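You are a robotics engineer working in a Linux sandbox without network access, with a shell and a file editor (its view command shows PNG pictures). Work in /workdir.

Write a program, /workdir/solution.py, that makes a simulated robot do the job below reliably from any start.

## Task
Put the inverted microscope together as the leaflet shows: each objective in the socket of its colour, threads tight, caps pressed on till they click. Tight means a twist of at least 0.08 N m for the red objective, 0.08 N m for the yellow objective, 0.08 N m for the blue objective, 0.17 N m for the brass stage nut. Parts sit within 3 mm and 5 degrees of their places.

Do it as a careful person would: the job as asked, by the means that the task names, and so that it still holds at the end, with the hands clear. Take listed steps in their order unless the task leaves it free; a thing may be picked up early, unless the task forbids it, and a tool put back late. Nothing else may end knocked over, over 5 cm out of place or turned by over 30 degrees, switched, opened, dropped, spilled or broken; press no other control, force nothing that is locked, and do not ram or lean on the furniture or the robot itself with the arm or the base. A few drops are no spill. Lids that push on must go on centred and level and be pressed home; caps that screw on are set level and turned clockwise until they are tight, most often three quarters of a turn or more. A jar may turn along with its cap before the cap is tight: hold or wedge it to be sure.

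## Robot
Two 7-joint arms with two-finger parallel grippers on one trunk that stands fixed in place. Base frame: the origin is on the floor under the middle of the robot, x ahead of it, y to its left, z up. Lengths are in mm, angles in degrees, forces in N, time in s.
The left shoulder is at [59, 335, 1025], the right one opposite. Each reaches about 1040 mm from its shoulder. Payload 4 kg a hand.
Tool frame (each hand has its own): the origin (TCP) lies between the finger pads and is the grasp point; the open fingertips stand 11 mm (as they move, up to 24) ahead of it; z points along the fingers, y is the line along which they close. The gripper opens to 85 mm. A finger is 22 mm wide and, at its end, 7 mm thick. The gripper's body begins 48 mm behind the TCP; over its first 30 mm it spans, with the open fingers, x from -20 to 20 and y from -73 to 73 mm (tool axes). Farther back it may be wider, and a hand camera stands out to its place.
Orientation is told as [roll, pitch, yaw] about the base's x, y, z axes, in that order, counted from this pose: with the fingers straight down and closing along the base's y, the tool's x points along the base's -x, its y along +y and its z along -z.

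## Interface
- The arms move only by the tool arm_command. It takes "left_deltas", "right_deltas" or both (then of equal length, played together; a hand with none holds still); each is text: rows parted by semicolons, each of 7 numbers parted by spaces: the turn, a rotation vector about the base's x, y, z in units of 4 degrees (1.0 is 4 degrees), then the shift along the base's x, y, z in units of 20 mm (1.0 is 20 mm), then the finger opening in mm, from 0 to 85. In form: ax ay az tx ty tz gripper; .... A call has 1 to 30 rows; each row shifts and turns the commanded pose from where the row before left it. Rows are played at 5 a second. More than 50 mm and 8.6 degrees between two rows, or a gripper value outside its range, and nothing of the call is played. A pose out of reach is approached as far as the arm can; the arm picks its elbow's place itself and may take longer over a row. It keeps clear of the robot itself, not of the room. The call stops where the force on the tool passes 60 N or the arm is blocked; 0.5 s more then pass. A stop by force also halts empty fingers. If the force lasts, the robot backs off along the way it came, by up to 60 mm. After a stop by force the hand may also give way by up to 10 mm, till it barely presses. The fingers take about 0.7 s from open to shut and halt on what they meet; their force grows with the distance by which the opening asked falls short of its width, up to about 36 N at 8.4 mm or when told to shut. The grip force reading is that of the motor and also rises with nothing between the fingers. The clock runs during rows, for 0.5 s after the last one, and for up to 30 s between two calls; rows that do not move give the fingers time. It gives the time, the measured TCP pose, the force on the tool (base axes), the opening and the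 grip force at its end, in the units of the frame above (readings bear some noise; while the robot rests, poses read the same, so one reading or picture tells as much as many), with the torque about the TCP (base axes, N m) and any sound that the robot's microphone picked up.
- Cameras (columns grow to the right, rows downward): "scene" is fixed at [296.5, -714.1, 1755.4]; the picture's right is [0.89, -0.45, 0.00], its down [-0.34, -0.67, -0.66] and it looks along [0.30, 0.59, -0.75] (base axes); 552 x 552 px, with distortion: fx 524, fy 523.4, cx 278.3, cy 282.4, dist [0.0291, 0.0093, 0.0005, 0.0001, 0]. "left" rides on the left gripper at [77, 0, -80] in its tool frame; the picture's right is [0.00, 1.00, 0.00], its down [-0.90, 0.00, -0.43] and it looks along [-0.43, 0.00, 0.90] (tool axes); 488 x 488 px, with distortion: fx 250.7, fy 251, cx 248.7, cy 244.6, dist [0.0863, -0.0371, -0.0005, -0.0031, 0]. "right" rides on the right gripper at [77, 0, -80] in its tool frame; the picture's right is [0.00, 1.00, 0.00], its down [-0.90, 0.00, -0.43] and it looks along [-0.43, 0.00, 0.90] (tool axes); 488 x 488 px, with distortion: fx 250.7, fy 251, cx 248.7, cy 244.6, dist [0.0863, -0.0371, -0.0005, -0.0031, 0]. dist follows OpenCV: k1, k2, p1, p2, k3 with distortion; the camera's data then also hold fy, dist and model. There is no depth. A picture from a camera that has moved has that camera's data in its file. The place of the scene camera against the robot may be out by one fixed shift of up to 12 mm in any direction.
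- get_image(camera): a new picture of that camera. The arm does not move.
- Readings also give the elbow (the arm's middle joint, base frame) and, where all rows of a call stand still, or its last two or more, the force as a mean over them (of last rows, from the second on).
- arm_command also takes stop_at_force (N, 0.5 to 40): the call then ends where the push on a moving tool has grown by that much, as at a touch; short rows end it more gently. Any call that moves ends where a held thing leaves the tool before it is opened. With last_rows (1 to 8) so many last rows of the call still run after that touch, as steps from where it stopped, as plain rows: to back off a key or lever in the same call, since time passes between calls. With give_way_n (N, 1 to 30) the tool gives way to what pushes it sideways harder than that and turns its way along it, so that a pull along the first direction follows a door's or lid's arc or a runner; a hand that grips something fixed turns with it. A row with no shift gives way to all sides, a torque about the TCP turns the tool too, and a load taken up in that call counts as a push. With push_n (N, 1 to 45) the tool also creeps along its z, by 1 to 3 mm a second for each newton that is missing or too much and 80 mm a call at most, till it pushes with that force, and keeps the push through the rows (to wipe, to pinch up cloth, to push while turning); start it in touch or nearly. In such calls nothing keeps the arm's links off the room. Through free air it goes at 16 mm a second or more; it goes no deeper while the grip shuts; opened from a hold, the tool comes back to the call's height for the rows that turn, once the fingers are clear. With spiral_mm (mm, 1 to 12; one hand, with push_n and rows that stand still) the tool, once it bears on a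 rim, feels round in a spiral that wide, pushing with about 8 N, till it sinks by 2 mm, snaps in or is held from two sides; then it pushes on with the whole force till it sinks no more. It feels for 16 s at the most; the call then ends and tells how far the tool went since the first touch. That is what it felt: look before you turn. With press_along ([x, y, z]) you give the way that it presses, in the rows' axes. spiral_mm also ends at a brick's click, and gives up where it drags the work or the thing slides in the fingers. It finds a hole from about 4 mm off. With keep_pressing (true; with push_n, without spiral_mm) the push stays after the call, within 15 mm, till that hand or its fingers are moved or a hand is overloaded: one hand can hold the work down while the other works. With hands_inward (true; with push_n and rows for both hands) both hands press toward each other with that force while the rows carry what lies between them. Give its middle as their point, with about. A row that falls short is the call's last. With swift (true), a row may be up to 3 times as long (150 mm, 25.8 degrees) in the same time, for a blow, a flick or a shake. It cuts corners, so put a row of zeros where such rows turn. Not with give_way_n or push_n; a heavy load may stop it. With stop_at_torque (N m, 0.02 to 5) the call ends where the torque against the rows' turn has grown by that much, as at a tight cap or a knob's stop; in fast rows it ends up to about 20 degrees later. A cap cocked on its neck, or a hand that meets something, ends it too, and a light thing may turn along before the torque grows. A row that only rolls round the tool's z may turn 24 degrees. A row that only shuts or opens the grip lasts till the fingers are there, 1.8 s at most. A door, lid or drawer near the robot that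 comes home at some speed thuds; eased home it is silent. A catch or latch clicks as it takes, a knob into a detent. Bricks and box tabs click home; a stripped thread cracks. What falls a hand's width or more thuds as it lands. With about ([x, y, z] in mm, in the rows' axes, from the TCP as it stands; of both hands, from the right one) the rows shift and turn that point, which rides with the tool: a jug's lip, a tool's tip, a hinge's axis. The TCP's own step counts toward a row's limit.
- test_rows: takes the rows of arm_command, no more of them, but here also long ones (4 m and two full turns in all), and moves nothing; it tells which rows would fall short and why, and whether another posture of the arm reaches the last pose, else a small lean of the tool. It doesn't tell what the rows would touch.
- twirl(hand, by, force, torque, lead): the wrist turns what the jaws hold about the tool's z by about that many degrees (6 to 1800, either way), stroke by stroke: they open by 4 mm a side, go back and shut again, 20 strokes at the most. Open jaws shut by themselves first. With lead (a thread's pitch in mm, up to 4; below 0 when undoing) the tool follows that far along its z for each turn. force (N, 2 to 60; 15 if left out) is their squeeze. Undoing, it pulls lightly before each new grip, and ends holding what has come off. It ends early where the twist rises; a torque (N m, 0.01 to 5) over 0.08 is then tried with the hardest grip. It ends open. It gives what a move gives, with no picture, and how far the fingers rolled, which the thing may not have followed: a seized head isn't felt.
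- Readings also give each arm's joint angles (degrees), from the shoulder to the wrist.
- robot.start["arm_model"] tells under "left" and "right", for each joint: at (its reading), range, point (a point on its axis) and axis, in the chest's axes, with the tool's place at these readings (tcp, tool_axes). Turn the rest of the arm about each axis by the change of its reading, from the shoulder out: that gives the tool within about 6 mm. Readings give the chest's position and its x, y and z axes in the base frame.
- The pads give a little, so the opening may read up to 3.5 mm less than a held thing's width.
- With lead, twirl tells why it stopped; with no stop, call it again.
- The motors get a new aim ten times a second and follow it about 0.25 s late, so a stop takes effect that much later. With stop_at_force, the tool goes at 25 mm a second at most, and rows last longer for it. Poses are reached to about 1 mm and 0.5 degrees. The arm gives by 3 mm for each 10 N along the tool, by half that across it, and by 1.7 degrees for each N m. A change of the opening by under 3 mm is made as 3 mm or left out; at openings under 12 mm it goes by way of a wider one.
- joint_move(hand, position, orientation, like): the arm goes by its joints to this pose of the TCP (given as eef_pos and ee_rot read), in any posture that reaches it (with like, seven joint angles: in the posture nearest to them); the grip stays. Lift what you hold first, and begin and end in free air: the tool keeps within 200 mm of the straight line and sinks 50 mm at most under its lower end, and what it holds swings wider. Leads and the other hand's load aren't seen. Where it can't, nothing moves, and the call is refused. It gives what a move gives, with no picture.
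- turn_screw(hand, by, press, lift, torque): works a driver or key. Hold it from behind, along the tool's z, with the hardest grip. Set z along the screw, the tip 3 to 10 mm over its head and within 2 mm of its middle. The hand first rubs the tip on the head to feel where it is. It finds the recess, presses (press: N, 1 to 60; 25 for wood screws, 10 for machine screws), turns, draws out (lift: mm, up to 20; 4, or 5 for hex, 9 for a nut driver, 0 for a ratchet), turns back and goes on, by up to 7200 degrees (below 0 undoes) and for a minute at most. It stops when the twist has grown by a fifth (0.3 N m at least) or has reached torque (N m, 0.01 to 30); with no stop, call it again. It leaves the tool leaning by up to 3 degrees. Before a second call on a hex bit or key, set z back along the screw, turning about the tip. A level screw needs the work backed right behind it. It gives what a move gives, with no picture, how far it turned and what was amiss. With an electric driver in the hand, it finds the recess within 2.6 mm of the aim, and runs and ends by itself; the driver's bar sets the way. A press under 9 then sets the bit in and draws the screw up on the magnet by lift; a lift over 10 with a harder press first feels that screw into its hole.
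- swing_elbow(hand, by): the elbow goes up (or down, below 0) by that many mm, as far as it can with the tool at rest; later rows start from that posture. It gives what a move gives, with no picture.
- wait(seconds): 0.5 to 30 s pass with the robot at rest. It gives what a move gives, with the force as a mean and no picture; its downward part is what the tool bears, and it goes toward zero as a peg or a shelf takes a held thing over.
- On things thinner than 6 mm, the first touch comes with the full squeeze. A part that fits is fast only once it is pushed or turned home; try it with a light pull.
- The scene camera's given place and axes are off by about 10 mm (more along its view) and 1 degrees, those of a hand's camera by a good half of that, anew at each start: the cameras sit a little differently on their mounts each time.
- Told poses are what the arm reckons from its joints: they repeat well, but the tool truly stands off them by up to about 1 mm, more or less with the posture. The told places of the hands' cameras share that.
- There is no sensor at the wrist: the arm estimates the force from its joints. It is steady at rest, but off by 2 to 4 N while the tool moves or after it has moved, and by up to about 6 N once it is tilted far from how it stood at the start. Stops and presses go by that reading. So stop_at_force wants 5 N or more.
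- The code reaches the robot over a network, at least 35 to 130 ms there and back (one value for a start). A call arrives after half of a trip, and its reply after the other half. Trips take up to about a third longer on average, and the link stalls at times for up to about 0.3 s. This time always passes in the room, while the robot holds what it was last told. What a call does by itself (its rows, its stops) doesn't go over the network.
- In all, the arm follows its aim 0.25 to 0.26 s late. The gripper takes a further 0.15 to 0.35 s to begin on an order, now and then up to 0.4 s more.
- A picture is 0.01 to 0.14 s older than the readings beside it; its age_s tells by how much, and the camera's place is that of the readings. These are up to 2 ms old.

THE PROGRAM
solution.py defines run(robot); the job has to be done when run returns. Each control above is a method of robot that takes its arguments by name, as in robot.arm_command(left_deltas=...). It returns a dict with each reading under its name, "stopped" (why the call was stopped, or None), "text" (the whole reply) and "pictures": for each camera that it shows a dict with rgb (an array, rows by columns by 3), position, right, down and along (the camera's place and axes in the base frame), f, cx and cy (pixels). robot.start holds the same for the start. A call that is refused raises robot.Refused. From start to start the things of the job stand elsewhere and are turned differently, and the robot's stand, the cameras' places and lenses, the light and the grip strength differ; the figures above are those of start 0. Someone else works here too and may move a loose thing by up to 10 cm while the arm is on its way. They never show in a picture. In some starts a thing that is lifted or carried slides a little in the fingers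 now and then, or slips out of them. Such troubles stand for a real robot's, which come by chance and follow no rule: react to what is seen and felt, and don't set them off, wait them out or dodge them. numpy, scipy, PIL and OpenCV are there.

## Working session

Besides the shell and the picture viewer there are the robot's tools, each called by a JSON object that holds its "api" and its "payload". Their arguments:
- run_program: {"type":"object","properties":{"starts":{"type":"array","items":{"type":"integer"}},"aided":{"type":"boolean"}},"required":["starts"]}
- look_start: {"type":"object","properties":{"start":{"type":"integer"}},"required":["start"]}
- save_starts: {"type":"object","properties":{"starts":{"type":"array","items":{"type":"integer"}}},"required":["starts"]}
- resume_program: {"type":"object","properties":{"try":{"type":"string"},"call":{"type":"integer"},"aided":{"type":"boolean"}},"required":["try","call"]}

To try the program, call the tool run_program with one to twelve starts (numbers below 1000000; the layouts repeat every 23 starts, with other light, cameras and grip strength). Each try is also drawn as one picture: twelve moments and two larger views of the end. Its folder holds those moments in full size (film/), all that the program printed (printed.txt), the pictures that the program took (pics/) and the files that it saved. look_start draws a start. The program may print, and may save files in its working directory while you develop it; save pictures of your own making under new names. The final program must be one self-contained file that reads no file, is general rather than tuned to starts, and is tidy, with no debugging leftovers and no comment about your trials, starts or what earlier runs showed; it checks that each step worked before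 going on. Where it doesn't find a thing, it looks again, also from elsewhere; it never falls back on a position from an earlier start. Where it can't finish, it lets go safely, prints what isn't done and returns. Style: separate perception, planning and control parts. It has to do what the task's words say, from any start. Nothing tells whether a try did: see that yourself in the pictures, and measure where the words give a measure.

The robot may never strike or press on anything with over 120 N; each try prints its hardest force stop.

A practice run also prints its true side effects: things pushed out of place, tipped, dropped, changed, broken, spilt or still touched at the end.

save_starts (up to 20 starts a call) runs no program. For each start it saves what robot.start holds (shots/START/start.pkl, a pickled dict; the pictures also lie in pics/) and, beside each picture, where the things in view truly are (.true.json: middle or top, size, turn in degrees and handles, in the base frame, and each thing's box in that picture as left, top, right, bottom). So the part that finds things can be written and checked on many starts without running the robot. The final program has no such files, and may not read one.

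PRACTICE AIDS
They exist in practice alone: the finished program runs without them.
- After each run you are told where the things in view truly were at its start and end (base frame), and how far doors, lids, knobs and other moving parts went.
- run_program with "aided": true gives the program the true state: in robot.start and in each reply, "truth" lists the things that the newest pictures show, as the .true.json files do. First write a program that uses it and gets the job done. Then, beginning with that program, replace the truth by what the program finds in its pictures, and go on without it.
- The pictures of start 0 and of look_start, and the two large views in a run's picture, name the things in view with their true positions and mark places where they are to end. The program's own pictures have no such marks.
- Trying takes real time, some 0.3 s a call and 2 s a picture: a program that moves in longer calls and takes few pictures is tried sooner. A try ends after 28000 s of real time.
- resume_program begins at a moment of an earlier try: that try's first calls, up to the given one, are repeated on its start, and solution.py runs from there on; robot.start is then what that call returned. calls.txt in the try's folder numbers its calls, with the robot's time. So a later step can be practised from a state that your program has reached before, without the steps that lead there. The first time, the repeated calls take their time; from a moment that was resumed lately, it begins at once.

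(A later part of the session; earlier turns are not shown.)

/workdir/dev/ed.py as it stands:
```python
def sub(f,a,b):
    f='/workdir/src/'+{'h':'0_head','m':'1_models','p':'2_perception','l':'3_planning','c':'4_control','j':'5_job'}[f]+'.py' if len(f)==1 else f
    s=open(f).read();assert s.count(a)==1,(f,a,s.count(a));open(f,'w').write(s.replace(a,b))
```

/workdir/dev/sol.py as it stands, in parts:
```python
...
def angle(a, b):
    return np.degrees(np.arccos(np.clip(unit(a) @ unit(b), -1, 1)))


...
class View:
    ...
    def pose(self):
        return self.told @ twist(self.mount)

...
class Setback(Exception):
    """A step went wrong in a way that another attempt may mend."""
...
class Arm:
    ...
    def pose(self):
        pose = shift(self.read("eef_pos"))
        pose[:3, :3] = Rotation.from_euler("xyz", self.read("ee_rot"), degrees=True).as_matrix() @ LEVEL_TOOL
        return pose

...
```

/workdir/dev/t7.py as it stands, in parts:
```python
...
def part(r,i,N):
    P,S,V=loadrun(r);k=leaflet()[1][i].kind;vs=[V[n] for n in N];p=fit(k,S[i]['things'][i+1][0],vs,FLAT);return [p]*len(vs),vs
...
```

```bash
cd /workdir && cat src/2_perception.py
```

```text
# ======================================================================================
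# Perception
# ======================================================================================

FLAT = (9, 9, 0.01, 0.01, 0.01, 9)        # how loosely a fit holds a thing that stands on a known level
SEEN = 0.55                               # share of its outline that a thing has to show
GLIMPSED = 0.33                           # and one that is expected at just that place
LIKELY = 0.38                             # the merit that a fallen part's pose has to reach
SURE = 0.58                               # and the one at which the search for it ends


class View:
    """One picture. `mount` corrects the camera's told pose and is shared by all its pictures."""

    def __init__(self, picture, mount, tool=None, opening=OPEN):
        self.mount, self.tool, self.opening = mount, tool, opening
        self.told = shift(picture["position"])
        axes = np.stack([picture["right"], picture["down"], picture["along"]], 1)
        self.told[:3, :3] = Rotation.from_matrix(axes).as_matrix()
        self.focal = np.array([picture["f"], picture.get("fy", picture["f"])])
        self.centre = np.array([picture["cx"], picture["cy"]])
        self.distortion = picture.get("dist", np.zeros(5))
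        self.rgb = picture["rgb"]
        self.news = 0                     # from -1 to 1, whether each pixel differs from an earlier picture
        self.free = np.zeros(self.rgb.shape[:2], np.uint8)
        self.free[4:-4, 4:-4] = 1
        if tool is not None:
            self.free[self.covered([PALM.at(tool), *(solid.at(tool) for solid, _ in finger_solids(opening))])] = 0

    @property
    def pose(self):
        return self.told @ twist(self.mount)

    def project(self, points):
        """Pixels of points; those far outside the field of view land far outside the picture."""
        local = apply(inv(self.pose), points)
        x, y = (local[:, :2] / np.maximum(local[:, 2:], 1e-3)).T
        k1, k2, p1, p2, k3 = self.distortion
        r2 = x * x + y * y
        gain = 1 + r2 * (k1 + r2 * (k2 + r2 * k3))
        bent = np.stack([x * gain + 2 * p1 * x * y + p2 * (r2 + 2 * x * x),
                         y * gain + 2 * p2 * x * y + p1 * (r2 + 2 * y * y)], 1)
        return np.where(r2[:, None] < 2.6, bent * self.focal + self.centre, -9999)

    def cells(self, points):
        """The rows and columns of points, drawn in to the picture's border."""
        return tuple(np.clip(np.round(self.project(points)[:, ::-1]), 0, np.array(self.free.shape) - 1).astype(int).T)

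    def shows(self, points):
        return self.free[self.cells(points)] > 0

    def covered(self, solids):
        """The pixels that solids take up, with a narrow margin."""
        mask = np.zeros_like(self.free)
        for solid in solids:
            corners = self.project(solid.surface(solid.half.max() / 3))
            corners = corners[np.abs(corners).max(1) < 2000]
            if len(corners):
                cv2.fillConvexPoly(mask, cv2.convexHull(corners.astype(np.int32)), 1)
        return cv2.dilate(mask, np.ones((5, 5), np.uint8)) > 0

    @lru_cache(maxsize=12)
    def channels(self):
        r, g, b = cv2.split(cv2.GaussianBlur(self.rgb.astype(np.float32), (0, 0), 0.7))
        light = 255 * ((r + g + b + 15) / 780) ** 0.75
        return {LIGHT: light, SHADE: light, RED: np.maximum(r - g - 2 * np.maximum(g - b, 0), 0),
                YELLOW: np.maximum(np.minimum(r, g) - b, 0), GREEN: np.maximum(g - np.maximum(r, b), 0),
                BLUE: np.maximum(b - r, -10)}

    def compare(self, earlier, ignored):
        """Note what is new since an earlier picture from the same place, except where some solids show."""
        corners = apply(self.pose, list(itertools.product((-200, 200), (-200, 200), [330])))
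        warp = cv2.getPerspectiveTransform(*(view.project(corners).astype(np.float32) for view in (earlier, self)))
        then, now = (cv2.GaussianBlur(np.log(view.rgb + np.float32(10)), (0, 0), 1.3) for view in (earlier, self))
        then = cv2.warpPerspective(then, warp, self.free.shape[::-1], borderMode=cv2.BORDER_REPLICATE)
        then += np.median(now - then, (0, 1))
        change = np.maximum(np.maximum(now - cv2.dilate(then, None), cv2.erode(then, None) - now), 0).mean(2)
        change = cv2.morphologyEx(change, cv2.MORPH_CLOSE, np.ones((7, 7), np.uint8))
        self.news = np.minimum(change / 0.04 - 1, 1) * ~self.covered(ignored)

    def sample(self, channel, pixels):
        return np.sign(channel) * cv2.remap(self.channels()[abs(channel)], pixels.astype(np.float32), None,
                                            cv2.INTER_CUBIC, borderMode=cv2.BORDER_REPLICATE)


def wall_outline(wall, channel, eye):
    """The two lines along which a cylinder is seen to end."""
    x, y, z = apply(inv(wall.pose), eye)
    (radius, half), count = wall.half[1:], 6 * (np.hypot(x, y) > 0.47 * z)
    angles = np.arctan2(y, x) + np.repeat([1, -1], count) * np.arccos(radius / max(np.hypot(x, y), radius))
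    out = np.outer(np.cos(angles), X) + np.outer(np.sin(angles), Y)
    points = radius * out + np.outer(np.tile(np.linspace(-0.8, 0.8, count), 2), half * Z)
    return Edges(points, 0 * out + Z, out, np.full(2 * count, channel), np.full(2 * count, ANY)).at(wall.pose)


def visible_edges(kind, pose, view, screens=()):
    """The edges of a thing that a picture can show, given solids that may be in the way."""
    eye = view.pose[:3, 3]
    edges = join(kind.edges.at(pose), *(wall_outline(w.at(pose), channel, eye) for w, channel in kind.walls))
    sight = unit(edges.point - eye)
    away = (sight * edges.out).sum(1)
    shown = view.shows(edges.point) & np.choose(edges.side + 1, [away < -0.2, True, away > 0.02])
    middle = apply(pose, kind.middle)
    ray = middle + np.outer(np.arange(0, 201, 25), unit(eye - middle))
    screens = [solid for solid in screens if solid.distance(ray).min() < kind.radius + kind.height]
    screens += [solid.at(pose) for solid in kind.solids if kind.opaque]
    if screens:
        steps = np.r_[2:30:3, 30:200:8]
        probes = (edges.point[:, None] - sight[:, None] * steps[:, None]).reshape(-1, 3)
        for solid in screens:
            shown &= solid.distance(probes).reshape(len(edges), -1).min(1) > -0.3
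    return edges[shown]


def match_edges(edges, view, span):
    """Search across each edge. Gives the pixels found, the search directions and the contrasts."""
    pixels = view.project(edges.point)
    across = unit((view.project(edges.point + 0.1 * edges.along) - pixels)[:, ::-1] * [1, -1])
    across *= np.sign(((view.project(edges.point + 0.1 * edges.out) - pixels) * across).sum(1))[:, None]
    steps = np.arange(-span - 1, span + 1.01, 0.5)
    profile = np.zeros((len(edges), len(steps)))
    for channel in np.unique(edges.channel):
        own = edges.channel == channel
        profile[own] = view.sample(channel, pixels[own, None] + across[own, None] * steps[:, None])
    fall = profile[:, :-2] - profile[:, 2:]
    fall[edges.channel == SHADE] = np.abs(fall[edges.channel == SHADE])
    before, here, after, steps = fall[:, :-2], fall[:, 1:-1], fall[:, 2:], steps[2:-2]
    peaks = np.where((here >= before) & (here > after), np.maximum(here, 0), 0)
    best = np.arange(len(edges)), (peaks * np.exp(-0.5 * (steps / span) ** 2)).argmax(1)
    fine = 0.25 * (before - after)[best] / np.minimum((before - 2 * here + after)[best], -1e-6)
    return pixels + across * (steps[best[1]] + np.clip(fine, -0.5, 0.5))[:, None], across, peaks[best]


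def fit(kind, pose, views, slack, spans=(5, 3, 2, 2), screens=(), frame=None, mount_slack=()):
    """Move a pose until the model's edges lie on those of the pictures.

    `slack` tells how far each of its six freedoms may go, in the axes of `frame` (its own if left
    out). With `mount_slack`, the mount that the views share is fitted along with it.
    """
    frame = pose if frame is None else frame
    stiffness = 1 / np.array([*slack, *mount_slack]) ** 2
    first_mount = views[0].mount.copy()

    def adopt(values):
        if mount_slack:
            views[0].mount[:] = first_mount + values[6:]
        return about(frame, twist(values[:6])) @ pose

    def misses(values, matches):
        moved = adopt(values)
        return np.concatenate([((view.project(apply(moved, points)) - found) * across).sum(1)
                               for view, points, found, across, _ in matches])

    state = np.zeros(len(stiffness))
    for span in spans:
        now, matches = adopt(state), []
        for view in views:
            edges = visible_edges(kind, now, view, screens)
            matches.append((view, apply(inv(now), edges.point), *match_edges(edges, view, span)))
        trust = np.clip((np.concatenate([m[-1] for m in matches]) - 2) / 8, 0, 1)
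        miss = misses(state, matches)
        slope = np.stack([misses(state + 0.01 * e, matches) - miss for e in np.eye(len(state))], 1) / 0.01
        step = np.zeros(len(state))
        for scale in np.geomspace(span, max(0.7, span / 4), 8):
            weight = trust / (1 + ((miss + slope @ step) / scale) ** 2) ** 2
            step = -np.linalg.solve(slope.T @ (slope * weight[:, None]) + np.diag(stiffness),
                                    slope.T @ (weight * miss) + stiffness * state)
        state += step
    return adopt(state)


def evidence(kind, pose, views, screens, span):
    """From 0 to 1, how clearly each edge shows that the pictures can show; and the channels of these edges."""
    shares, channels = [], []
    for view in views:
        edges = visible_edges(kind, pose, view, screens)
        pixels = np.clip(np.round(1.6 * view.focal[0] / norm(view.pose[:3, 3] - pose[:3, 3])) / 2, 1, span)
        shares.append(np.clip((match_edges(edges, view, pixels)[2] - 1.5) / 5, 0, 1))
        channels.append(abs(edges.channel))
    return np.concatenate(shares), np.concatenate(channels)


def support(kind, pose, views, screens=(), span=2, least=12):
    """The share of a thing's outline that the pictures bear out; NaN if they cannot show the least number of edges."""
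    shares, channels = evidence(kind, pose, views, screens, span)
    if len(shares) < least:
        return np.nan
    by_channel = [shares[channels == c].mean() for c in np.unique(channels) if (channels == c).sum() > 8]
    return (shares.mean() + min([shares.mean(), *by_channel])) / 2


class Chart:
    """The contrast of several pictures, laid out on level planes over a patch of the bench."""

    def __init__(self, views, frame, half, cell=1.5):
        self.views, self.frame, self.cell = views, frame, cell
        self.grid = np.stack(np.meshgrid(*(np.arange(-h, h, cell) for h in half)), -1)
        self.shape = self.grid.shape[:2]
        self.planes = {}

    def points(self, z):
        return apply(self.frame, np.c_[self.grid.reshape(-1, 2), np.full(np.prod(self.shape), z)])

    def plane(self, z, channel, side):
        """How a channel falls along x and y at a height, as far as edges on that side could cause it."""
        if (z, channel, side) not in self.planes:
            points, total, count = self.points(z), np.zeros((*self.shape, 2)), np.zeros(self.shape)
            for view in self.views:
                shown = view.shows(points).reshape(self.shape)
                level = view.sample(channel, view.project(points).reshape(*self.shape, 2))
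                fall = -np.stack(np.gradient(cv2.GaussianBlur(level, (0, 0), 0.7))[::-1], -1)
                sight = self.grid - apply(inv(self.frame), view.pose[:3, 3])[:2]
                counted = shown & (side * (sight * fall).sum(2) >= 0)
                total += fall * (counted / (norm(fall, axis=2) + 6))[..., None]
                count += shown
            self.planes[z, channel, side] = (total / (count[..., None] + 0.3)).astype(np.float32)
        return self.planes[z, channel, side]

    def votes(self, edges):
        """For each cell, how well the edges would match if their origin stood over it."""
        cells = np.round(edges.point[:, :2] / self.cell).astype(int)
        half = np.abs(cells).max()
        keys = np.c_[np.round(edges.point[:, 2]), edges.channel, edges.side].astype(int)
        votes = np.zeros(self.shape, np.float32)
        for key in np.unique(keys, axis=0):
            own = (keys == key).all(1)
            for axis in (0, 1) if own.sum() >= 12 else ():
                kernel = np.zeros((2 * half + 1,) * 2, np.float32)
                np.add.at(kernel, (cells[own, 1] + half, cells[own, 0] + half), edges.out[own, axis])
                votes += cv2.filter2D(self.plane(*key)[..., axis], -1, kernel, borderType=cv2.BORDER_CONSTANT)
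        return votes

    def find(self, kind, screens=(), count=6):
        """Likely poses of a part that stands as it is kept, as (support, pose), best first.

        `screens` are the solids of other things: it is neither inside nor seen through them.
        """
        headings = np.arange(0, 360 / kind.symmetry, 4) if kind.symmetry else [0]
        stances = [shift(0, 0, kind.level) @ turn(heading * Z) @ turn(-kind.sag * Y) for heading in headings]
        votes = np.array([self.votes(kind.edges.at(stance)) for stance in stances])
        best, middles, found = votes.max(0), self.points(kind.level + kind.height / 2), []
        for solid in screens:
            best[solid.distance(middles).reshape(self.shape) < 6] = -np.inf
        for _ in range(count):
            row, column = np.unravel_index(best.argmax(), self.shape)
            best[norm(self.grid - self.grid[row, column], axis=2) < 15] = -np.inf
            pose = self.frame @ shift(*self.grid[row, column], 0) @ stances[votes[:, row, column].argmax()]
            pose = fit(kind, pose, self.views, FLAT, (4, 2, 2))
            found.append((np.nan_to_num(support(kind, pose, self.views, screens, least=len(kind.edges) / 2)), pose))
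        return sorted(found, key=lambda f: -f[0])


@lru_cache(maxsize=None)
def all_round(kind):
    """A part with the outlines of all its solids, as it may show them after a fall."""
    edges = []
    for solid in kind.solids:
        x, y, z = solid.half
        if solid.round:
            own = [circle(x, end, SHADE) for end in (z, -z)]
        else:
            own = [rectangle(0, x, y, end, SHADE) for end in (z, -z)]
            own += [line((i, j, -z), (i, j, z), unit(np.array([i, j, 0])), SHADE) for i in (x, -x) for j in (y, -y)]
        edges.append(join(*own).at(solid.pose))
    return replace(kind, edges=join(*edges), walls=[(solid, SHADE) for solid in kind.solids if solid.round],
                   opaque=True)


def unspun(kind, pose):
    """A round part's pose turned about its own axis until its y axis is level."""
    return pose if kind.symmetry else pose @ turn(bearing(pose[2]) * Z)


def settled(kind, pose, solids):
    """A pose set onto the side and the ground that the part all but rests on; None if it must be propped up."""
    pose = unspun(kind, pose)
    sole = min(kind.soles, key=lambda sole: angle(sole, -pose[2, :3]))
    if angle(sole, -pose[2, :3]) > 7:
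        return None
    middle = apply(pose, kind.middle)
    foot = middle - norm(sole) * Z
    above = min(gap(foot[None], 0, solids, foot[2] - BENCH), foot[2] - BENCH - kind.level * (tilt(pose) < 9), key=abs)
    return shift(0, 0, -above * (abs(above) < 3.3)) @ about(shift(middle), tip_onto(pose[:3, :3] @ sole, -Z)) @ pose


def lowered(kind, pose, solids):
    """A pose taken straight down until the part meets the bench or a solid."""
    hull = apply(pose, kind.hull)
    height = hull[:, 2].min() - BENCH
    drop = next((drop for drop in np.arange(0, height, 4) if gap(hull - drop * Z, 0, solids) < 0), height)
    return shift(0, 0, -drop) @ pose


class Search:
    """Looks for a part in any pose, by laying its painted skin over the blotches of several pictures."""

    def __init__(self, kind, views, known):
        self.kind, self.views, self.known = kind, views, known
        self.random = np.random.default_rng(0)
        self.paints, self.paint_of = np.unique(kind.skin[1], return_inverse=True)
        self.girth = np.median(np.ptp(kind.hull, axis=0))
        self.likeness = [np.stack([self.looks_like(view, paint) for paint in self.paints]) for view in views]

    def scale(self, view):
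        """Pixels for each mm on the bench."""
        return view.focal[0] / (view.pose[2, 3] - BENCH)

    def showing(self, pose):
        """The pictures that have some of the part in them; one at least."""
        return [view for view in self.views if view.shows(apply(pose, self.kind.skin[0][::20])).any()] or self.views[:1]

    def looks_like(self, view, paint):
        """From 1 to -1, whether each pixel has a paint; neither where it is hidden or a known thing explains it."""
        if paint == SHADE:
            return 0.5 * view.free
        light = view.channels()[LIGHT]
        hues = {hue: np.clip(7.5 * view.channels()[hue] / light - 2.4, -1, 1) for hue in (RED, YELLOW, GREEN, BLUE)}
        if paint in hues:
            likeness = hues[paint]
        else:
            patch = np.ones((int(1.6 * self.girth * self.scale(view)),) * 2, np.uint8)
            ground = cv2.morphologyEx(cv2.GaussianBlur(light, (0, 0), 3), cv2.MORPH_OPEN, patch)
            ground = np.maximum(ground, np.quantile(light[view.free > 0], 0.35))
            likeness = np.clip(10 * np.log(light / ground) - 3, -1, 1) * int(paint)
            likeness = np.minimum(likeness, -np.max([*hues.values()], 0) if paint == LIGHT else 0.5)
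        explained = view.covered([solid for solid in self.known if solid.paint == paint])
        return np.clip(np.minimum(likeness, ~explained) + view.news, -1, 1) * view.free

    def seeds(self, points, near, count):
        """Those of some points, rather near a given one, at which the pictures agree on the part's main paint."""
        main, total, shown = np.bincount(self.paint_of, np.clip(self.kind.skin[1] % SHADE, 0.1, 2) ** 2).argmax(), -1, 1
        thickness = max(np.median(solid.half) for solid in self.kind.solids)
        for view, likeness in zip(self.views, self.likeness):
            cells = view.cells(points)
            total = total + cv2.GaussianBlur(likeness[main], (0, 0), thickness * self.scale(view) / 2)[cells] * view.free[cells]
            shown = shown + view.free[cells]
        total = total / shown - 0.3 * np.tanh(norm((points - near)[:, :2], axis=1) / 220)
        for _ in range(count):
            seed = points[total.argmax()]
            total[norm(points[:, :2] - seed[:2], axis=1) < self.girth] = -np.inf
            yield seed

    def overlap(self, middles, turns):
        """For each of many poses, how well the skin that faces the cameras lies on its paints."""
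        points, _, showing = self.kind.skin
        points = ((points - self.kind.middle) @ turns.inv().as_matrix() + middles[:, None]).reshape(-1, 3)
        paints, agreed, weights = np.tile(self.paint_of, len(middles)), 0, 0.05

        def seen_from(directions):
            return showing.T[(turns.inv().apply(directions) @ SIGHTS.T).argmax(1)].ravel()

        lit = np.where(self.paints[paints] == LIGHT, self.kind.pallor + 1.8 * seen_from(Z), 1)
        for view, likeness in zip(self.views, self.likeness):
            if view.shows(middles).any():
                cells = view.cells(points)
                facing = lit * seen_from(view.pose[:3, 3] - middles)
                agreed = agreed + facing * likeness[(paints, *cells)]
                weights = weights + facing * (0.3 + 0.7 * view.free[cells])
        agreed, weights, heights = (np.broadcast_to(a, len(points)).reshape(len(middles), -1)
                                    for a in (agreed, weights, points[:, 2]))
        return agreed.sum(1) / weights.sum(1) - np.maximum(BENCH - 2 - heights.min(1), 0) / 30

    def climb(self, middles, turns, count, freedoms):
        """The poses that overlap best of many, each then bettered by ever smaller random steps."""
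        kept = np.argsort(-self.overlap(middles, turns))[:count]
        for step in np.geomspace(0.2, 0.02, 10):
            kept = np.repeat(kept, 16)
            steps = self.random.normal(0, step, (len(kept), 6)) * np.outer(np.arange(len(kept)) % 16 > 0, freedoms)
            middles = middles[kept] + steps[:, :3] * self.girth / 3
            turns = Rotation.from_rotvec(steps[:, 3:]) * turns[kept]
            kept = np.arange(count) * 16 + self.overlap(middles, turns).reshape(count, 16).argmax(1)
        return [shift(middles[i]) @ turn(turns[i].as_rotvec(degrees=True)) @ shift(-self.kind.middle) for i in kept]

    def guesses(self, seed):
        """Likely poses near a seed: turned any way, on each of the part's soles, and so on the bench itself."""
        middles = seed + self.random.normal(0, self.random.uniform(0, self.girth / 3, (1500, 1)), (1500, 3))
        yield from self.climb(middles, Rotation.random(len(middles), self.random), 8, np.ones(6))
        for sole in self.kind.soles:
            turns = (Rotation.from_rotvec(self.random.uniform(0, 2 * np.pi, (400, 1)) * Z)
                     * Rotation.from_matrix(self.kind.resting(sole)[:3, :3]))
            yield from self.climb(middles[:400], turns, 1, np.ones(6))
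            yield from self.climb(middles[:400] * (X + Y) + (BENCH + norm(sole)) * Z, turns, 3, (1, 1, 0, 0, 0, 1))

    def agreement(self, pose):
        return self.overlap(apply(pose, [self.kind.middle]), Rotation.from_matrix([pose[:3, :3]]))[0]

    def merit(self, pose):
        """How well paints, outlines and marks bear out a pose, less something if it floats or is inside a thing."""
        kind, model, hull = self.kind, all_round(self.kind), apply(pose, self.kind.hull)
        overlap, views = self.agreement(pose), self.showing(pose)
        outline = evidence(model, pose, views, self.known, 1.5)[0]
        marks = sum((evidence(replace(model, edges=mark, walls=()), pose, views, self.known, 1.5)[0] - 0.5).sum()
                    / len(mark) / np.sqrt(len(kind.marks)) for mark in kind.marks) / len(views)
        height = hull[:, 2].min() - BENCH
        amiss = (max(-height - 1, 0) + max(gap(hull, 0, self.known, height) - 4, 0)
                 - gap(apply(pose, [kind.middle]), -4, self.known, 0))
        return 0.35 * overlap + 0.65 * outline.sum() / (len(outline) + 20) + 0.25 * marks - min(amiss / 30, 0.3)

    def refined(self, pose):
        """A guess fitted to the outlines, freely and as it would rest, as (merit, pose) pairs."""
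        model, middle, views = all_round(self.kind), shift(self.kind.middle), self.showing(pose)
        free = fit(model, pose, views, (3, 3, 3, 9, 9, 9), (6, 4, 2, 2), frame=pose @ middle)
        for guess in (pose, free):
            guess = settled(self.kind, guess, self.known)
            if guess is not None:
                guess = fit(model, guess, views, FLAT, (4, 2, 2), frame=shift((guess @ middle)[:3, 3]))
                yield self.merit(guess), guess
        yield self.merit(free) - (0.05 if guess is None else 0.12), free

    def best(self, seed, like):
        """The likeliest pose near a seed, as (merit, pose). In doubt it lies the same way round as the pose `like`."""
        kind, habit = self.kind, 0.2 if self.kind.two_faced else 0.02
        guesses = shift(seed - apply(like, kind.middle)) @ like, *self.guesses(seed)
        one_way = max((pair for pose in guesses for pair in self.refined(pose)), key=lambda pair: pair[0])
        other_way = max(self.refined(kind.flipped(one_way[1])), key=lambda pair: pair[0])
        merit, pose = max(one_way, other_way, key=lambda pair: pair[0] + habit * pair[1][:3, 2] @ like[:3, 2])
        return merit, unspun(kind, pose)


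def spot_base(view, middle, half):
    """The pose of the microscope's base as one picture has it, or None. The turret's rings give it away."""
    chart = Chart([view], shift(*middle, BENCH), half, 2.5)
    headings = np.arange(-90, 90, 6)
    rings = BASE.edges[BASE.edges.channel > LIGHT]
    votes = np.array([np.min([chart.votes(rings[rings.channel == colour].at(turn(heading * Z)))
                              for colour in OBJECTIVES], 0) for heading in headings])
    heading, row, column = np.unravel_index(votes.argmax(), votes.shape)
    pose = chart.frame @ shift(*chart.grid[row, column], 0) @ turn(headings[heading] * Z)
    turret = pose @ shift(0, 0, 76)
    pose = fit(replace(BASE, edges=rings), pose, [view], (9, 9, 3, 0.1, 0.1, 9), (4, 3, 2), frame=turret)
    pose = fit(BASE, pose, [view], (9, 9, 3, 0.5, 0.5, 9), (5, 3, 2, 2), frame=turret)
    return pose if support(BASE, pose, [view]) > SEEN else None


def spot_easel(views, base):
    """The pose of the leaflet's easel, found by its bright lower edge; as near as it may stand if that is unclear."""
    chart = Chart(views, base @ EASEL_AT @ shift(100, 0, 0), (220, 200), 2.5)
    edge, headings, row = line(-200 * Y, 200 * Y, -X, LIGHT, count=100), np.arange(-30, 31), chart.shape[0] // 2
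    votes = np.array([chart.votes(edge.at(turn(heading * Z)))[row] for heading in headings])
    heading, column = np.unravel_index(votes.argmax(), votes.shape)
    note("easel", votes.max(), chart.grid[row, column], headings[heading])
    if votes.max() < 0.3 * len(edge):
        return base @ EASEL_AT
    return chart.frame @ shift(*chart.grid[row, column], 0) @ turn(headings[heading] * Z)


def fit_mount(views, sightings):
    """Set the mount of a hand's camera so that its sightings of the base agree. Gives the base's pose."""
    marks, mount = BASE.edges.point[::8], views[0].mount
    seen = [view.project(apply(pose, marks)) for view, pose in zip(views, sightings)]

    def misses(values):
        mount[:] = values[:6]
        points = apply(shift(*values[6:8], BENCH) @ turn(values[8] * Z), marks)
        return np.concatenate([np.clip(view.project(points) - pixels, -99, 99).ravel()
                               for view, pixels in zip(views, seen)] + [mount / 5])

    start = np.r_[mount, sightings[0][:2, 3], bearing(sightings[0][:, 0])]
    values = least_squares(misses, start, loss="soft_l1").x
    mount[:] = values[:6]
    pose = shift(*values[6:8], BENCH) @ turn(values[8] * Z)
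    return fit(BASE, pose, views, (9, 9, 0.1, 0.01, 0.01, 9), (3, 2, 2), mount_slack=(9, 9, 9, 2, 2, 2))


def squeezed(kind, held, opening):
    """A part as it looks between the pads: before any background, and oval if it is soft."""
    across, grip, squeeze = held[1, :3], kind.grips[0], np.eye(4)
    squeeze[:3, :3] -= np.outer(across, across) * np.clip(grip.width - opening, 0, grip.give) / grip.width
    edges = kind.edges.at(squeeze)
    return replace(kind, edges=replace(edges, channel=np.where(abs(edges.channel) == LIGHT, SHADE, edges.channel)))


def along_pads(motion):
    """What remains of a motion in the tool's frame when the pads keep a part centred and square."""
    offset, rotation = difference(np.eye(4), motion)
    return shift(offset * [1, 0, 1]) @ turn(rotation * Y)


def track_in_hand(kind, held, before, after):
    """A part's pose in the hand in a later picture, given its pose there in an earlier one.

    A slide is believed only where it explains the picture clearly better than no slide does.
    """
    slack, pads = (0.5, 1, 1.5, 0.3, 3, 0.3), shift(0, 0, 10)

    def refit(view, start):
        model = squeezed(kind, held, view.opening)
        return inv(view.tool) @ fit(model, view.tool @ start, [view], slack, (3, 2, 2), frame=view.tool @ pads)

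    def share(pose):
        return np.nan_to_num(support(squeezed(kind, held, after.opening), after.tool @ pose, [after], span=1))

    then = refit(before, held)
    now = max((refit(after, shift(x, 0, z) @ then) for x in (0, -2, 2) for z in (0, -2, 2, 4, 7)),
              key=lambda pose: share(pose) - 0.04 * norm((pose - then)[:3, 3] * [2, 1, 1]))
    slide = along_pads(now @ inv(then))
    note("in hand", share(then), share(now), *difference(held, slide @ held))
    return slide @ held if share(now) > max(SEEN, share(then) + 0.25) else held
```

```bash
cd /workdir && cat src/3_planning.py
```

```text
# ======================================================================================
# Planning
# ======================================================================================

REACH = 720            # how far a wrist is sent from its shoulder
TUCK = 290             # and how near, seen from above
SPARE = 20             # how far a wrist keeps from its limits where there is a choice
SPIN_STEP = 10         # between the grasps that are tried around a round part
LEANS = range(5, 75, 5)
DRAW = 45              # how far the fingers draw back to be clear of what they held
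NO_LOAD = np.zeros((0, 3))
BERTH = 15             # the room that a route leaves to each thing, unless it begins or ends nearer to it
PATIENCE = 90          # seconds spent on looking two shifts ahead
HOVER = 8              # the gap between a part and its partner before it is lowered


def wrap(degrees):
    return (degrees + 180) % 360 - 180


def pointing(heading, lean):
    """Tool axes: fingers down, camera toward the heading, fingertips leaned the same way."""
    return turn(heading * Z) @ turn(-lean * Y) @ turn(180 * X)


def wrist(tool):
    return tool[:3, 3] - HAND * tool[:3, 2]


def elbow(side, tool):
    reach = wrist(tool) - SHOULDERS[side]
    along = (UPPER_ARM ** 2 - FOREARM ** 2 + reach @ reach) / (2 * norm(reach))
    up = unit(Z - unit(reach) * unit(reach)[2])
    return SHOULDERS[side] + unit(reach) * along + up * np.sqrt(max(UPPER_ARM ** 2 - along ** 2, 0))


def wrist_angles(side, tool):
    """How far the wrist is bent, how far downward, and how far the hand is rolled from its easiest way round."""
    forearm = wrist(tool) - elbow(side, tool)
    below = np.cross(np.cross(Z, wrist(tool) - SHOULDERS[side]), forearm)
    return (angle(forearm, tool[:3, 2]), 90 - angle(below, tool[:3, 2]),
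            angle(np.cross(tool[:3, 2], forearm), tool[:3, 1]))


def reachable(side, tool, spare=0):
    """Whether an arm takes this pose with its elbow up and its wrist within its limits, with degrees to spare."""
    reach = wrist(tool) - SHOULDERS[side]
    if norm(reach) > REACH + 1 or norm(reach[:2]) < TUCK - 1:
        return False
    bend, dip, roll = wrist_angles(side, tool)
    return dip > spare - 5 and (bend < 25 or (bend < 112 and roll < 160 - spare))


def within_reach(side, tool):
    """The pose shifted level, toward the shoulder or away from it, until the wrist can be there."""
    reach = wrist(tool) - SHOULDERS[side]
    out = np.clip(norm(reach[:2]), TUCK, np.sqrt(max(REACH ** 2 - reach[2] ** 2, 1)))
    return shift(*(unit(reach[:2]) * out - reach[:2]), 0) @ tool


def limb(side, tool, opening, load=NO_LOAD):
    """Points on the forearm, the hand and its load (given in the tool's frame), and their berths."""
    points, berths = hand_points(round(opening))
    forearm = np.linspace(wrist(tool), elbow(side, tool), 8)
    return (np.vstack([apply(tool, np.vstack([points, load])), forearm]),
            np.r_[berths, np.zeros(len(load)), np.full(8, 65)])


def clearance(side, tool, opening, solids, enough=30):
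    return gap(*limb(side, tool, opening), solids, enough)


def sweep(side, a, b):
    """Poses from a to b. The hand turns the way that keeps its camera off the shoulder's side."""
    tilts, headings = [], []
    for tool in (a, b):
        tilt, outward = tip_onto(-Z, tool[:3, 2]), bearing(wrist(tool) - SHOULDERS[side])
        tilts.append(difference(np.eye(4), tilt)[1])
        headings.append(outward + wrap(bearing((inv(tilt) @ tool)[:3, 0]) - outward))
    turning = np.hypot(headings[1] - headings[0], norm(tilts[1] - tilts[0]))
    count = int(max(norm(b[:3, 3] - a[:3, 3]) / 30, turning / 7)) + 1
    steps = zip(*(np.linspace(*ends, count + 1)[1:] for ends in ((a[:3, 3], b[:3, 3]), tilts, headings)))
    return [shift(position) @ turn(tilt) @ pointing(heading, 0) for position, tilt, heading in steps]


def route(side, start, goal, opening, solids, load):
    """Poses that lead up, across and down at the lowest clear height, or an empty hand straight; or None."""
    ends = [limb(side, end, opening, load) for end in (start, goal)]
    wanted = [min(gap(*end, [solid], BERTH + 2) for end in ends) - 2 for solid in solids]

    def clear(pose):
        body = limb(side, pose, opening, load)
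        return all(gap(*body, [solid], room) == room for solid, room in zip(solids, wanted))

    low, high = sorted([start[2, 3], goal[2, 3]])
    straight = [] if len(load) else [(low, 0)]
    for level, retreat in [*straight, *itertools.product(np.arange(high, high + 300, 35), (0, 90, 180))]:
        corners = [start, goal]
        if level > low:
            back = [-retreat * unit((end[:3, 3] - SHOULDERS[side]) * [1, 1, 0]) for end in corners]
            corners[1:1] = [within_reach(side, shift(b + (level - end[2, 3]) * Z) @ end)
                            for b, end in zip(back, corners)]
        poses = [pose if reachable(side, pose) else within_reach(side, pose)
                 for a, b in zip(corners, corners[1:]) for pose in sweep(side, a, b)][:-1]
        if all(map(clear, poses)):
            return poses + [goal]
    return None


def viewpoint(side, target, distance, solids, heading=0, lean=25):
    """A tool pose whose camera faces a point from about that far, leaned as far as reach demands."""
    outward = bearing(target - SHOULDERS[side])
    for stretch, more in itertools.product((1, 0.8, 1.3), range(0, 50, 5)):
        axes = pointing(outward, lean + more) @ turn(-heading * Z)
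        tool = shift(target - apply(axes @ CAMERA, np.array([0, -0.15, 1]) * distance * stretch)) @ axes
        tool = tool if norm((wrist(tool) - SHOULDERS[side])[:2]) > TUCK else within_reach(side, tool)
        if reachable(side, tool, SPARE) and clearance(side, tool, OPEN, solids) > 20:
            return tool
    return None


def grasp(grip, heading, lean):
    """The tool's pose in a part's frame. The pads' lowest corners come down to the grip's low end."""
    slope, rise = max(np.tan(np.radians(lean)), 1e-6), (grip.high - grip.low) / 2
    inset = (min(rise / slope, 2 * PAD * np.hypot(1, slope) - rise * slope) - rise * slope) / 2
    return (shift(grip.x, 0, grip.low) @ turn(heading * Z) @ shift(-inset, 0, 0)
            @ pointing(0, lean) @ shift(PAD, 0, -fingertip(grip.width)))


def raised(tool, part_pose, height):
    """A tool pose shifted along a part's axis."""
    return shift(height * part_pose[:3, 2]) @ tool


def lifted(tool, part):
    """A tool pose shifted as far as a part has to rise before it is carried."""
    return shift(part.kind.lift * part.up) @ tool


def slid_off(tool, part):
    """A tool pose shifted until the open fingers are off a part: along its own axis if it lies."""
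    return lifted(tool, part) if tilt(part.pose) < 60 else raised(tool, part.pose, part.kind.lift / 2)


def sidestep(part, solids):
    """The least shift that takes a loose part out from under whatever overhangs it."""
    skin = np.vstack([solid.surface(6) for solid in part.solids])
    column = np.vstack([skin + height * Z for height in np.linspace(2, part.kind.lift, 6)])
    steps = [np.zeros(3), *(step for radius in (8, 16, 30, 50) for step in circle(radius, 2, 0, count=8).point)]
    return next((step for step in steps if part.engaged or gap(column + step, 0, solids) > 1), steps[0])


def standoff(side, tool, part):
    """Where the hand waits and looks: clear of a part and drawn back along the fingers."""
    return within_reach(side, slid_off(tool, part) @ shift(0, 0, -35))


@dataclass
class Hold:
    """A way to have a part in the hand."""
    side: str
    grip: Grip
    grasp: np.ndarray        # the tool's pose in the part's frame
    cost: float
    stroke: float = 0        # how far the hand can turn the part clockwise from here


def on_top(kind, hold):
    """The tool's pose in a part's frame with the axes of a hold, and the fingertips' edge on the top's middle."""
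    axes = shift(-hold.grasp[:3, 3]) @ hold.grasp
    return shift(0, 0, kind.height) @ axes @ shift(PAD, 0, -fingertip(kind.rim))


def grasps(kind, grip, lean):
    """The grasps on a part, keyed by heading and by the spin that leaves the part looking the same."""
    spins = range(0, 360, 360 // kind.symmetry if kind.symmetry else SPIN_STEP)
    skin = np.vstack([hand_points(round(opening))[0] for opening in (grip.wide, grip.loose)])
    return {(heading, spin): turn(spin * Z) @ grasp(grip, heading, lean) for heading in grip.headings
            if grip.through or gap(apply(grasp(grip, heading, lean), skin), 0, kind.solids) > 1 for spin in spins}


def holds(side, pose, grip, options, ways, opening, solids):
    """Those grasps on a part at a pose that the arm reaches, also when shifted in some ways, with room to spare."""
    found, ways = {}, np.unique([np.zeros(3), *ways], axis=0)
    for key, option in options.items():
        tool = pose @ option
        if all(reachable(side, shift(way) @ tool) for way in ways):
            room = min(clearance(side, shift(way / 2) @ tool, opening, solids) for way in ways)
            sideways = abs(wrap(bearing(tool[:3, 0]) - bearing(pose[:3, 3] - SHOULDERS[side])))
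            stiff = max(15 - wrist_angles(side, tool)[1], 0)
            if room > 1:
                found[key] = Hold(side, grip, option, 60 / min(room, 15) + sideways / 25 + stiff)
    return found


def with_strokes(found):
    """Rate holds by how far they can turn on through the neighbouring ones."""
    for (heading, spin), hold in found.items():
        while hold.stroke < 120 and (heading, (spin - hold.stroke - SPIN_STEP) % 360) in found:
            hold.stroke += SPIN_STEP
    return {key: replace(hold, cost=hold.cost + 1500 / hold.stroke)
            for key, hold in found.items() if hold.stroke >= 30}


def plan_transfer(part, solids):
    """The cheapest pair of matching holds, at the part's pose and at its place; or None."""
    kind, engaged, least, best = part.kind, part.engaged, np.inf, None
    way_in = (kind.entry + HOVER) * part.place[:3, 2]
    ways_out = [move(np.eye(4), part)[:3, 3] for move in (lifted, slid_off)]
    for (rank, grip), lean, side in itertools.product(enumerate(kind.grips), LEANS, SHOULDERS):
        effort = 20 * rank + abs(lean - 8)
        if lean > grip.lean or effort + 8 > least:
            continue
        options = grasps(kind, grip, lean)
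        places = holds(side, part.place, grip, options, [way_in], grip.loose, solids)
        if kind.fastening == "screw":
            places = with_strokes(places)
        picks = holds(side, part.pose, grip, options, ways_out, grip.wide, solids) if places else {}
        wariness = {key: part.wariness(pick.grasp) for key, pick in picks.items()}
        for (a, pick), (b, place) in itertools.product(picks.items(), places.items()):
            swing = angle((part.pose @ pick.grasp)[:3, 1], (part.place @ place.grasp)[:3, 1])
            cost = effort + pick.cost + place.cost + swing / 30 + wariness[a]
            if (a == b if engaged else a[0] == b[0]) and cost < least:
                least, best = cost, (pick, place)
    return best


def pad_places(kind, width, frame):
    """Where in a frame the tool may stand so that both pads bear on a part, and how weak each such grasp is."""
    steps = np.arange(-39, 40, 1.5)
    cells = np.stack(np.meshgrid(steps, 0, steps, indexing="ij"), -1).reshape(-1, 3)

    def inside(y):
        return np.min([solid.distance(apply(frame, cells + y * Y)) for solid in kind.solids], 0) < 0

    def under_pad(weights, size):
        return cv2.boxFilter(1.0 * weights.reshape(len(steps), -1), -1, size, normalize=False,
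                             borderType=cv2.BORDER_CONSTANT).ravel()

    bear = inside(width / 2 - 0.6) & inside(0.6 - width / 2)
    area, lever = under_pad(bear, (17, 11)), under_pad(bear * norm(apply(frame, cells) - kind.middle, axis=1), (17, 11))
    firm = (area > 9.5) & (under_pad(inside(width / 2 + 1) | inside(-width / 2 - 1), (23, 17)) < 0.5)
    return cells[firm] + (14.5 - fingertip(width)) * Z, (400 + 20 * lever[firm] / area[firm]) / area[firm]


def jaw_lines(kind):
    """The lines along which jaws may close on a part, each as a width and a frame whose y axis it is."""
    for solid in kind.solids:
        if solid.round:
            yield from ((2 * solid.half[0], solid.pose @ turn(spin * Z)) for spin in range(0, 360, 30))
        else:
            for (axis, half), way in itertools.product(zip(np.eye(3), solid.half), (1, -1)):
                yield 2 * half, solid.pose @ tip_onto(Y, way * axis + 1e-6)
    if not kind.symmetry:
        yield from ((kind.height, shift(0, 0, kind.height / 2) @ turn(way * 90 * X)) for way in (1, -1))


@lru_cache(maxsize=1)
def jaw_frames(kind):
    """All tool axes whose jaws close on a part, as (width, frame, places in it, their weakness)."""
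    frames = [(width, frame @ turn(pitch * Y))
              for width, frame in jaw_lines(kind) if width < 65 for pitch in range(0, 360, 6)]
    found = [(width, frame, *pad_places(kind, width, frame)) for width, frame in frames]
    return [entry for entry in found if len(entry[2])]


def headroom(kind, width, frame, places, sole):
    """How far the hand, at each of some places in a frame, is off the ground while a part rests on a sole."""
    points, berths = hand_points(round(width))
    return (norm(sole) - (apply(frame, places) - kind.middle) @ unit(sole)
            - (points @ (unit(sole) @ frame[:3, :3]) + berths).max())


def pinches(kind, pose, soles):
    """Grasps on a part as it lies, as (cost, grip, grasp, a sole that it can be set down on)."""
    down, found = -pose[2, :3], []
    ground = down * ((kind.hull - kind.middle) @ down).max()
    spins = [turn(spin * Z) for spin in range(0, 360, 360 if kind.symmetry or abs(down[2]) < 0.99 else 30)]
    for width, frame, places, costs in jaw_frames(kind):
        room = headroom(kind, width, frame, places, ground)
        for sole in soles if room.max() > 2 else ():
            free = headroom(kind, width, frame, places, sole) > 2
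            slant = max(angle(frame[:3, 2], way) / 10 + 12 * abs(frame[:3, 1] @ unit(way)) for way in (ground, sole))
            for best in {np.where(free & (room > margin), costs, np.inf).argmin() for margin in (2, 8)}:
                if free[best] and room[best] > 2:
                    grip, tool = replace(kind.grips[0], width=width), frame @ shift(places[best])
                    found += [(costs[best] + slant, grip, spin @ tool, apply(spin, sole))
                              for spin in (spins if norm(sole[:2]) > 1 else spins[:1])]
    return found


def can_grasp(hold, part, solids):
    """Whether a hand can slide into a hold along its fingers, and lift the part from there."""
    tool = part.pose @ hold.grasp
    way = [tool @ shift(0, 0, -back) for back in (0, DRAW / 2, DRAW)]
    return (all(reachable(hold.side, pose, SPARE) for pose in (*way, lifted(tool, part)))
            and all(clearance(hold.side, pose, hold.grip.loose, part.solids + solids, 3) > 1.5 for pose in way)
            and clearance(hold.side, lifted(tool, part), hold.grip.width, solids, 3) > 2)


def shifts(part, soles, spots, solids):
    """Ways to take a part as it lies and set it down on one of some soles, as (hold, goal); the best first."""
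    kind, known = part.kind, set()
    options = sorted(pinches(kind, part.pose, soles), key=lambda pinch: pinch[0] + part.wariness(pinch[2]))
    for (cost, grip, option, sole), side in itertools.product(options, SHOULDERS):
        hold, rest = Hold(side, grip, option, cost), kind.resting(sole)
        if not can_grasp(hold, part, solids):
            continue
        heading = bearing((rest @ option)[:3, 1]) + 90
        goals = [shift(spot) @ turn((bearing(spot - SHOULDERS[side]) + aside - heading) * Z) @ rest
                 for spot in spots for aside in (60, -60, 90, -90, 30, -30, 120, -120, 0)]
        for goal in [part.home, *goals] if kind.stand and tilt(rest) < 1 else goals:
            key = (*np.round(goal[:3, 3] / 60), *np.round(goal[:3, 2] * 1.4), *np.round(unit(sole) * kind.symmetry))
            if key not in known and can_grasp(hold, replace(part, pose=goal), solids) and (
                    goal is part.home or gap(apply(goal, kind.hull), 0, solids, 6) > 5):
                known.add(key)
                yield hold, goal


def plan_righting(part, spots, solids):
    """The next shift that brings a part nearer to standing where it can be taken to its place; or None."""
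    def last(pose):
        moves = shifts(replace(part, pose=pose), part.kind.footings, spots, solids)
        return next((move for move in itertools.islice(moves, 60)
                     if plan_transfer(replace(part, pose=move[1]), solids)), None)

    def halfway():
        soles = sorted(part.kind.soles, key=lambda sole: abs(angle(sole, -Z) - 85))
        return (move for sole in soles for move in itertools.islice(shifts(part, [sole], spots, solids), 10))

    deadline = time.process_time() + PATIENCE
    in_time = itertools.takewhile(lambda _: time.process_time() < deadline, halfway())
    return last(part.pose) or next((move for move in in_time if last(move[1])), None) or next(halfway(), None)
```

```bash
cd /workdir && cat src/4_control.py
```

```text
# ======================================================================================
# Control
# ======================================================================================

LEVEL_TOOL = np.diag([-1.0, 1, -1])        # the tool's axes where its angles read zero
PITCH = 1                                  # of all threads
TIGHT = 0.23                               # N m; a good margin over the tightest that is asked for
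STIFFNESS = 1.25                           # N for each mm that the aim lies beyond a rigid thing
PECKS = [(0, 0)] + [point[:2] for r, count in ((1.2, 6), (2.4, 10)) for point in circle(r, 0, 0, count=count).point]
SWINGS = [(way * x, 0) for x in (3.8, 5.2, 6.6, 8) for way in (1, -1)]    # of a long part about the pads


class Setback(Exception):
    """A step went wrong in a way that another attempt may mend."""


class NoWay(Setback):
    """A hand cannot get to a pose, though it has met nothing."""


class Arm:
    """One arm with its gripper and camera. `aim` follows the pose that the robot was last told."""

    def __init__(self, robot, side):
        self.robot, self.side = robot, side
        self.reading = robot.start
        self.aim, self.opening = self.pose, OPEN
        self.mount = np.zeros(6)
        self.clicks = 0

    def read(self, name):
        return np.array(self.reading[f"{self.side}_{name}"], float)

    @property
    def pose(self):
        pose = shift(self.read("eef_pos"))
        pose[:3, :3] = Rotation.from_euler("xyz", self.read("ee_rot"), degrees=True).as_matrix() @ LEVEL_TOOL
        return pose

    @property
    def width(self):
        return float(self.read("gripper_width"))

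    @property
    def twisted(self):
        """Whether the arm has left the posture that the planning counts on."""
        joints = self.read("joint angles")
        return joints[1] < -20 or abs(joints[2]) > 90 or abs(joints[4]) > 110 or joints[5] < -10

    def call(self, control, **arguments):
        try:
            self.reading = control(**arguments)
        except self.robot.Refused as refusal:
            self.aim = self.pose
            raise Setback(f"the robot refused a move: {refusal}") from refusal
        self.clicks += any(sound in str(self.reading.get("heard")) for sound in ("snap", "click"))

    def look(self):
        picture = self.robot.get_image(camera=self.side)["pictures"][self.side]
        return View(picture, self.mount, self.pose, self.width)

    def play(self, steps, **options):
        """Go through steps, each a pose or an opening of the jaws. Tells whether the arm was stopped."""
        rows, path = [], [self.aim]
        for step in steps:
            pose, self.opening = (self.aim, step) if np.isscalar(step) else (step, self.opening)
            offset, rotation = difference(self.aim, pose)
            count = int(max(norm(offset) / 48, norm(rotation) / 8.4)) + 1
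            numbers = [*(rotation / count / 4), *(offset / count / 20), self.opening]
            rows += [" ".join(f"{number:.4f}" for number in numbers)] * count
            path += between(self.aim, pose, np.linspace(0.1, 1, 10))
            self.aim = pose
        for first in range(0, len(rows), 30):
            options[f"{self.side}_deltas"] = ";".join(rows[first:first + 30])
            self.call(self.robot.arm_command, **options)
            if self.reading["stopped"] or "push_n" in options:
                marks = apply(self.pose, 50 * np.eye(3))
                on_path = min(path, key=lambda pose: norm(apply(pose, 50 * np.eye(3)) - marks))
                self.aim = on_path if "row's line" in self.reading["text"] else self.pose
                break
        return bool(self.reading["stopped"])

    def move(self, poses):
        """Go through free air and come to rest."""
        if self.play([*poses, poses[-1]]):
            raise Setback(f"the {self.side} arm was stopped: {self.reading['stopped']}")
        offset, rotation = difference(self.aim, self.pose)
        self.aim, = between(self.aim, self.pose, [1 if norm(offset) > 1.5 or norm(rotation) > 1 else 0.25])
        if norm(offset) > 12 or norm(rotation) > 5:
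            raise NoWay(f"the {self.side} arm fell short of its aim")

    def line(self, goal, step):
        """Poses on the straight way to a goal."""
        count = int(norm(goal[:3, 3] - self.aim[:3, 3]) / step) + 1
        return between(self.aim, goal, np.arange(1, count + 1) / count)

    def settle(self, goal, held):
        """Bring a frame that rides on the tool to a pose, and again until it stands well on that pose's z axis."""
        tool = goal @ inv(held)
        self.move(self.line(tool, 15))
        for _ in range(4):
            offset, rotation = difference(self.pose @ held, goal)
            if norm(np.cross(offset, goal[:3, 2])) < 0.45 and norm(rotation) < 0.5:
                break
            self.move([raised(tool, goal, 2), tool])

    def touch(self, goal, step, force):
        """Go straight toward a pose until the tool meets that force. Tells whether it did."""
        return self.play(self.line(goal, step), stop_at_force=force)

    def jaws(self, opening):
        self.play([opening])

    def holds(self, grip):
        return grip.fits(self.width) and self.read("finger_force") > 1.2

    def regrip(self, poses, grip):
        if self.play([grip.loose, *poses, poses[-1], grip.shut]):
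            raise Setback(f"the {self.side} arm was stopped: {self.reading['stopped']}")

    def feel_for_hole(self, direction, force):
        self.play([self.aim] * 2, push_n=force, spiral_mm=4, press_along=direction.tolist())

    def unwind(self, goal):
        """Go to a pose by the joints, into the posture that the planning counts on."""
        angles = Rotation.from_matrix(goal[:3, :3] @ LEVEL_TOOL).as_euler("xyz", degrees=True)
        self.call(self.robot.joint_move, hand=self.side, position=goal[:3, 3].tolist(),
                  orientation=angles.tolist(), like=[0, 5, 0, 70, 0, 80, 0])
        self.aim = self.pose


def insert(arm, goal, held, kind):
    """Lower a held part along its axis until it bears on its seat or on the start of its fastening.

    Where it lands on the rim, a short part is slid round until it drops in. A long one would only
    tilt in the fingers, so it is lifted and tried again a little to the side.
    """
    axis, short, entry, travel = goal[:3, 2], norm(held[:3, 3]) < 100, kind.entry, kind.travel

    def proud():
        return (arm.pose @ held - goal)[:3, 3] @ axis - travel

    for aside in PECKS[::3] if short else PECKS + SWINGS:
        arm.settle(goal @ shift(*aside, entry + 4), held)
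        arm.touch(goal @ shift(*aside, travel - 12) @ inv(held), 2.5, 6 + kind.drag)
        note("insert", proud(), (inv(goal) @ arm.pose @ held)[:2, 3])
        if proud() > 2 and (short or proud() < entry - 10):
            arm.feel_for_hole(-axis, 12)
            note("after spiral", proud(), (inv(goal) @ arm.pose @ held)[:2, 3])
        if proud() < -7:
            raise Setback("it met nothing where its seat should be")
        if proud() < 3:
            return
    raise Setback("it does not go in")


def screw_down(arm, frame, travel, hold):
    """Turn a held part clockwise about a frame's z axis, stroke by stroke, until it is tight.

    The torque reading is rough, so the thread counts as tight only once it has stopped several
    strokes in a row at their start; many, if the hand has not yet gone through all its turns.
    """
    start, turned, refusals = arm.pose, 0, 0

    def arc(first, last):
        return [about(frame, shift(0, 0, -min((turned + a) / 360 * PITCH, travel)) @ turn(-a * Z)) @ start
                for a in np.linspace(first, last, int(abs(last - first) / 8.3) + 2)[1:]]

    while turned < 360 * (travel / PITCH + 3):
        bearing_down = shift(-2 * frame[:3, 2] * (turned == 0))
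        stopped = arm.play([bearing_down @ pose for pose in arc(0, hold.stroke)], stop_at_torque=TIGHT)
        done = max(-difference(start, arm.pose)[1] @ frame[:3, 2], 0.1)
        refusals = (refusals + 1 if done < 40 else 1) if stopped else 0
        note("stroke", turned, done) if refusals > 1 else 0
        if refusals >= (3 if turned > 360 * travel / PITCH else 7):
            return
        turned += done
        arm.regrip(arc(done, 0), hold.grip)
        if not arm.holds(hold.grip):
            raise Setback("it got away from the fingers")
    raise Setback("its thread does not get tight")


def press(arm, axis, limit, depth):
    """Push against an axis, up to a force or a depth, until there is a click. Tells whether there was.

    Under load the arm strays to the side, so each step also steers it back.
    """
    start, bias, clicks = arm.pose, arm.read("ft_force"), arm.clicks
    for _ in range(14):
        force, moved = arm.read("ft_force"), (arm.pose - start)[:3, 3]
        missing = limit - force @ axis
        if arm.clicks > clicks or missing < 2.5 or -moved @ axis > depth:
            break
        back = 0.8 * np.cross(axis, np.cross(axis, moved - (force - bias) / STIFFNESS))
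        arm.play(arm.line(shift(back - min(missing, 6) / STIFFNESS * axis) @ arm.aim, 2.5))
    note("press", (arm.pose - start)[:3, 3] @ axis, arm.read("ft_force") @ axis, arm.clicks > clicks)
    arm.play(arm.line(arm.pose, 10))
    return arm.clicks > clicks


def press_on_top(arm, pose, tool):
    """Press a cap with the fingertips, `tool` being the hand's pose on it. Tells whether it clicked."""
    axis, home, clicks = pose[:3, 2], pose @ tool, arm.clicks
    arm.settle(pose @ shift(0, 0, 7), inv(tool))
    arm.touch(raised(home, pose, -10), 2.5, 6)
    note("top", (arm.pose - home)[:3, 3] @ axis)
    if arm.clicks == clicks and (arm.pose - home)[:3, 3] @ axis > -3.5:
        press(arm, axis, 54, 8)
    arm.play(arm.line(raised(home, pose, 8), 8))
    return arm.clicks > clicks
```

```bash
cd /workdir/dev && PYTHONPATH=. python - <<'E'
from ed import sub
sub('j','''            raise Setback("it did not stay where it was set down")
''','''            raise Setback("it did not stay where it was set down")
        if angle(self.part.pose[:3, 2], self.goal[:3, 2]) > 5:
            self.part.fumbles.append(self.origin @ self.pick.grasp)
''')
sub('j','''    ready = part.engaged or any(angle(sole, -part.pose[2, :3]) < 5 for sole in [-Z, *part.kind.footings])
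''','''    lean = min(angle(sole, -part.pose[2, :3]) for sole in [-Z, *part.kind.footings])
    ready = part.engaged or lean < 5 * (1 + len(part.fumbles))
''')
E
python lint.py all 2>&1 | head -40; cd ..; python dev/lint.py all | head -40
```

```text
once ['__len__', 'run', '__getitem__']
long [286, 880, 2015]
once ['run', '__getitem__', '__len__']
long [286, 880, 2015]
```

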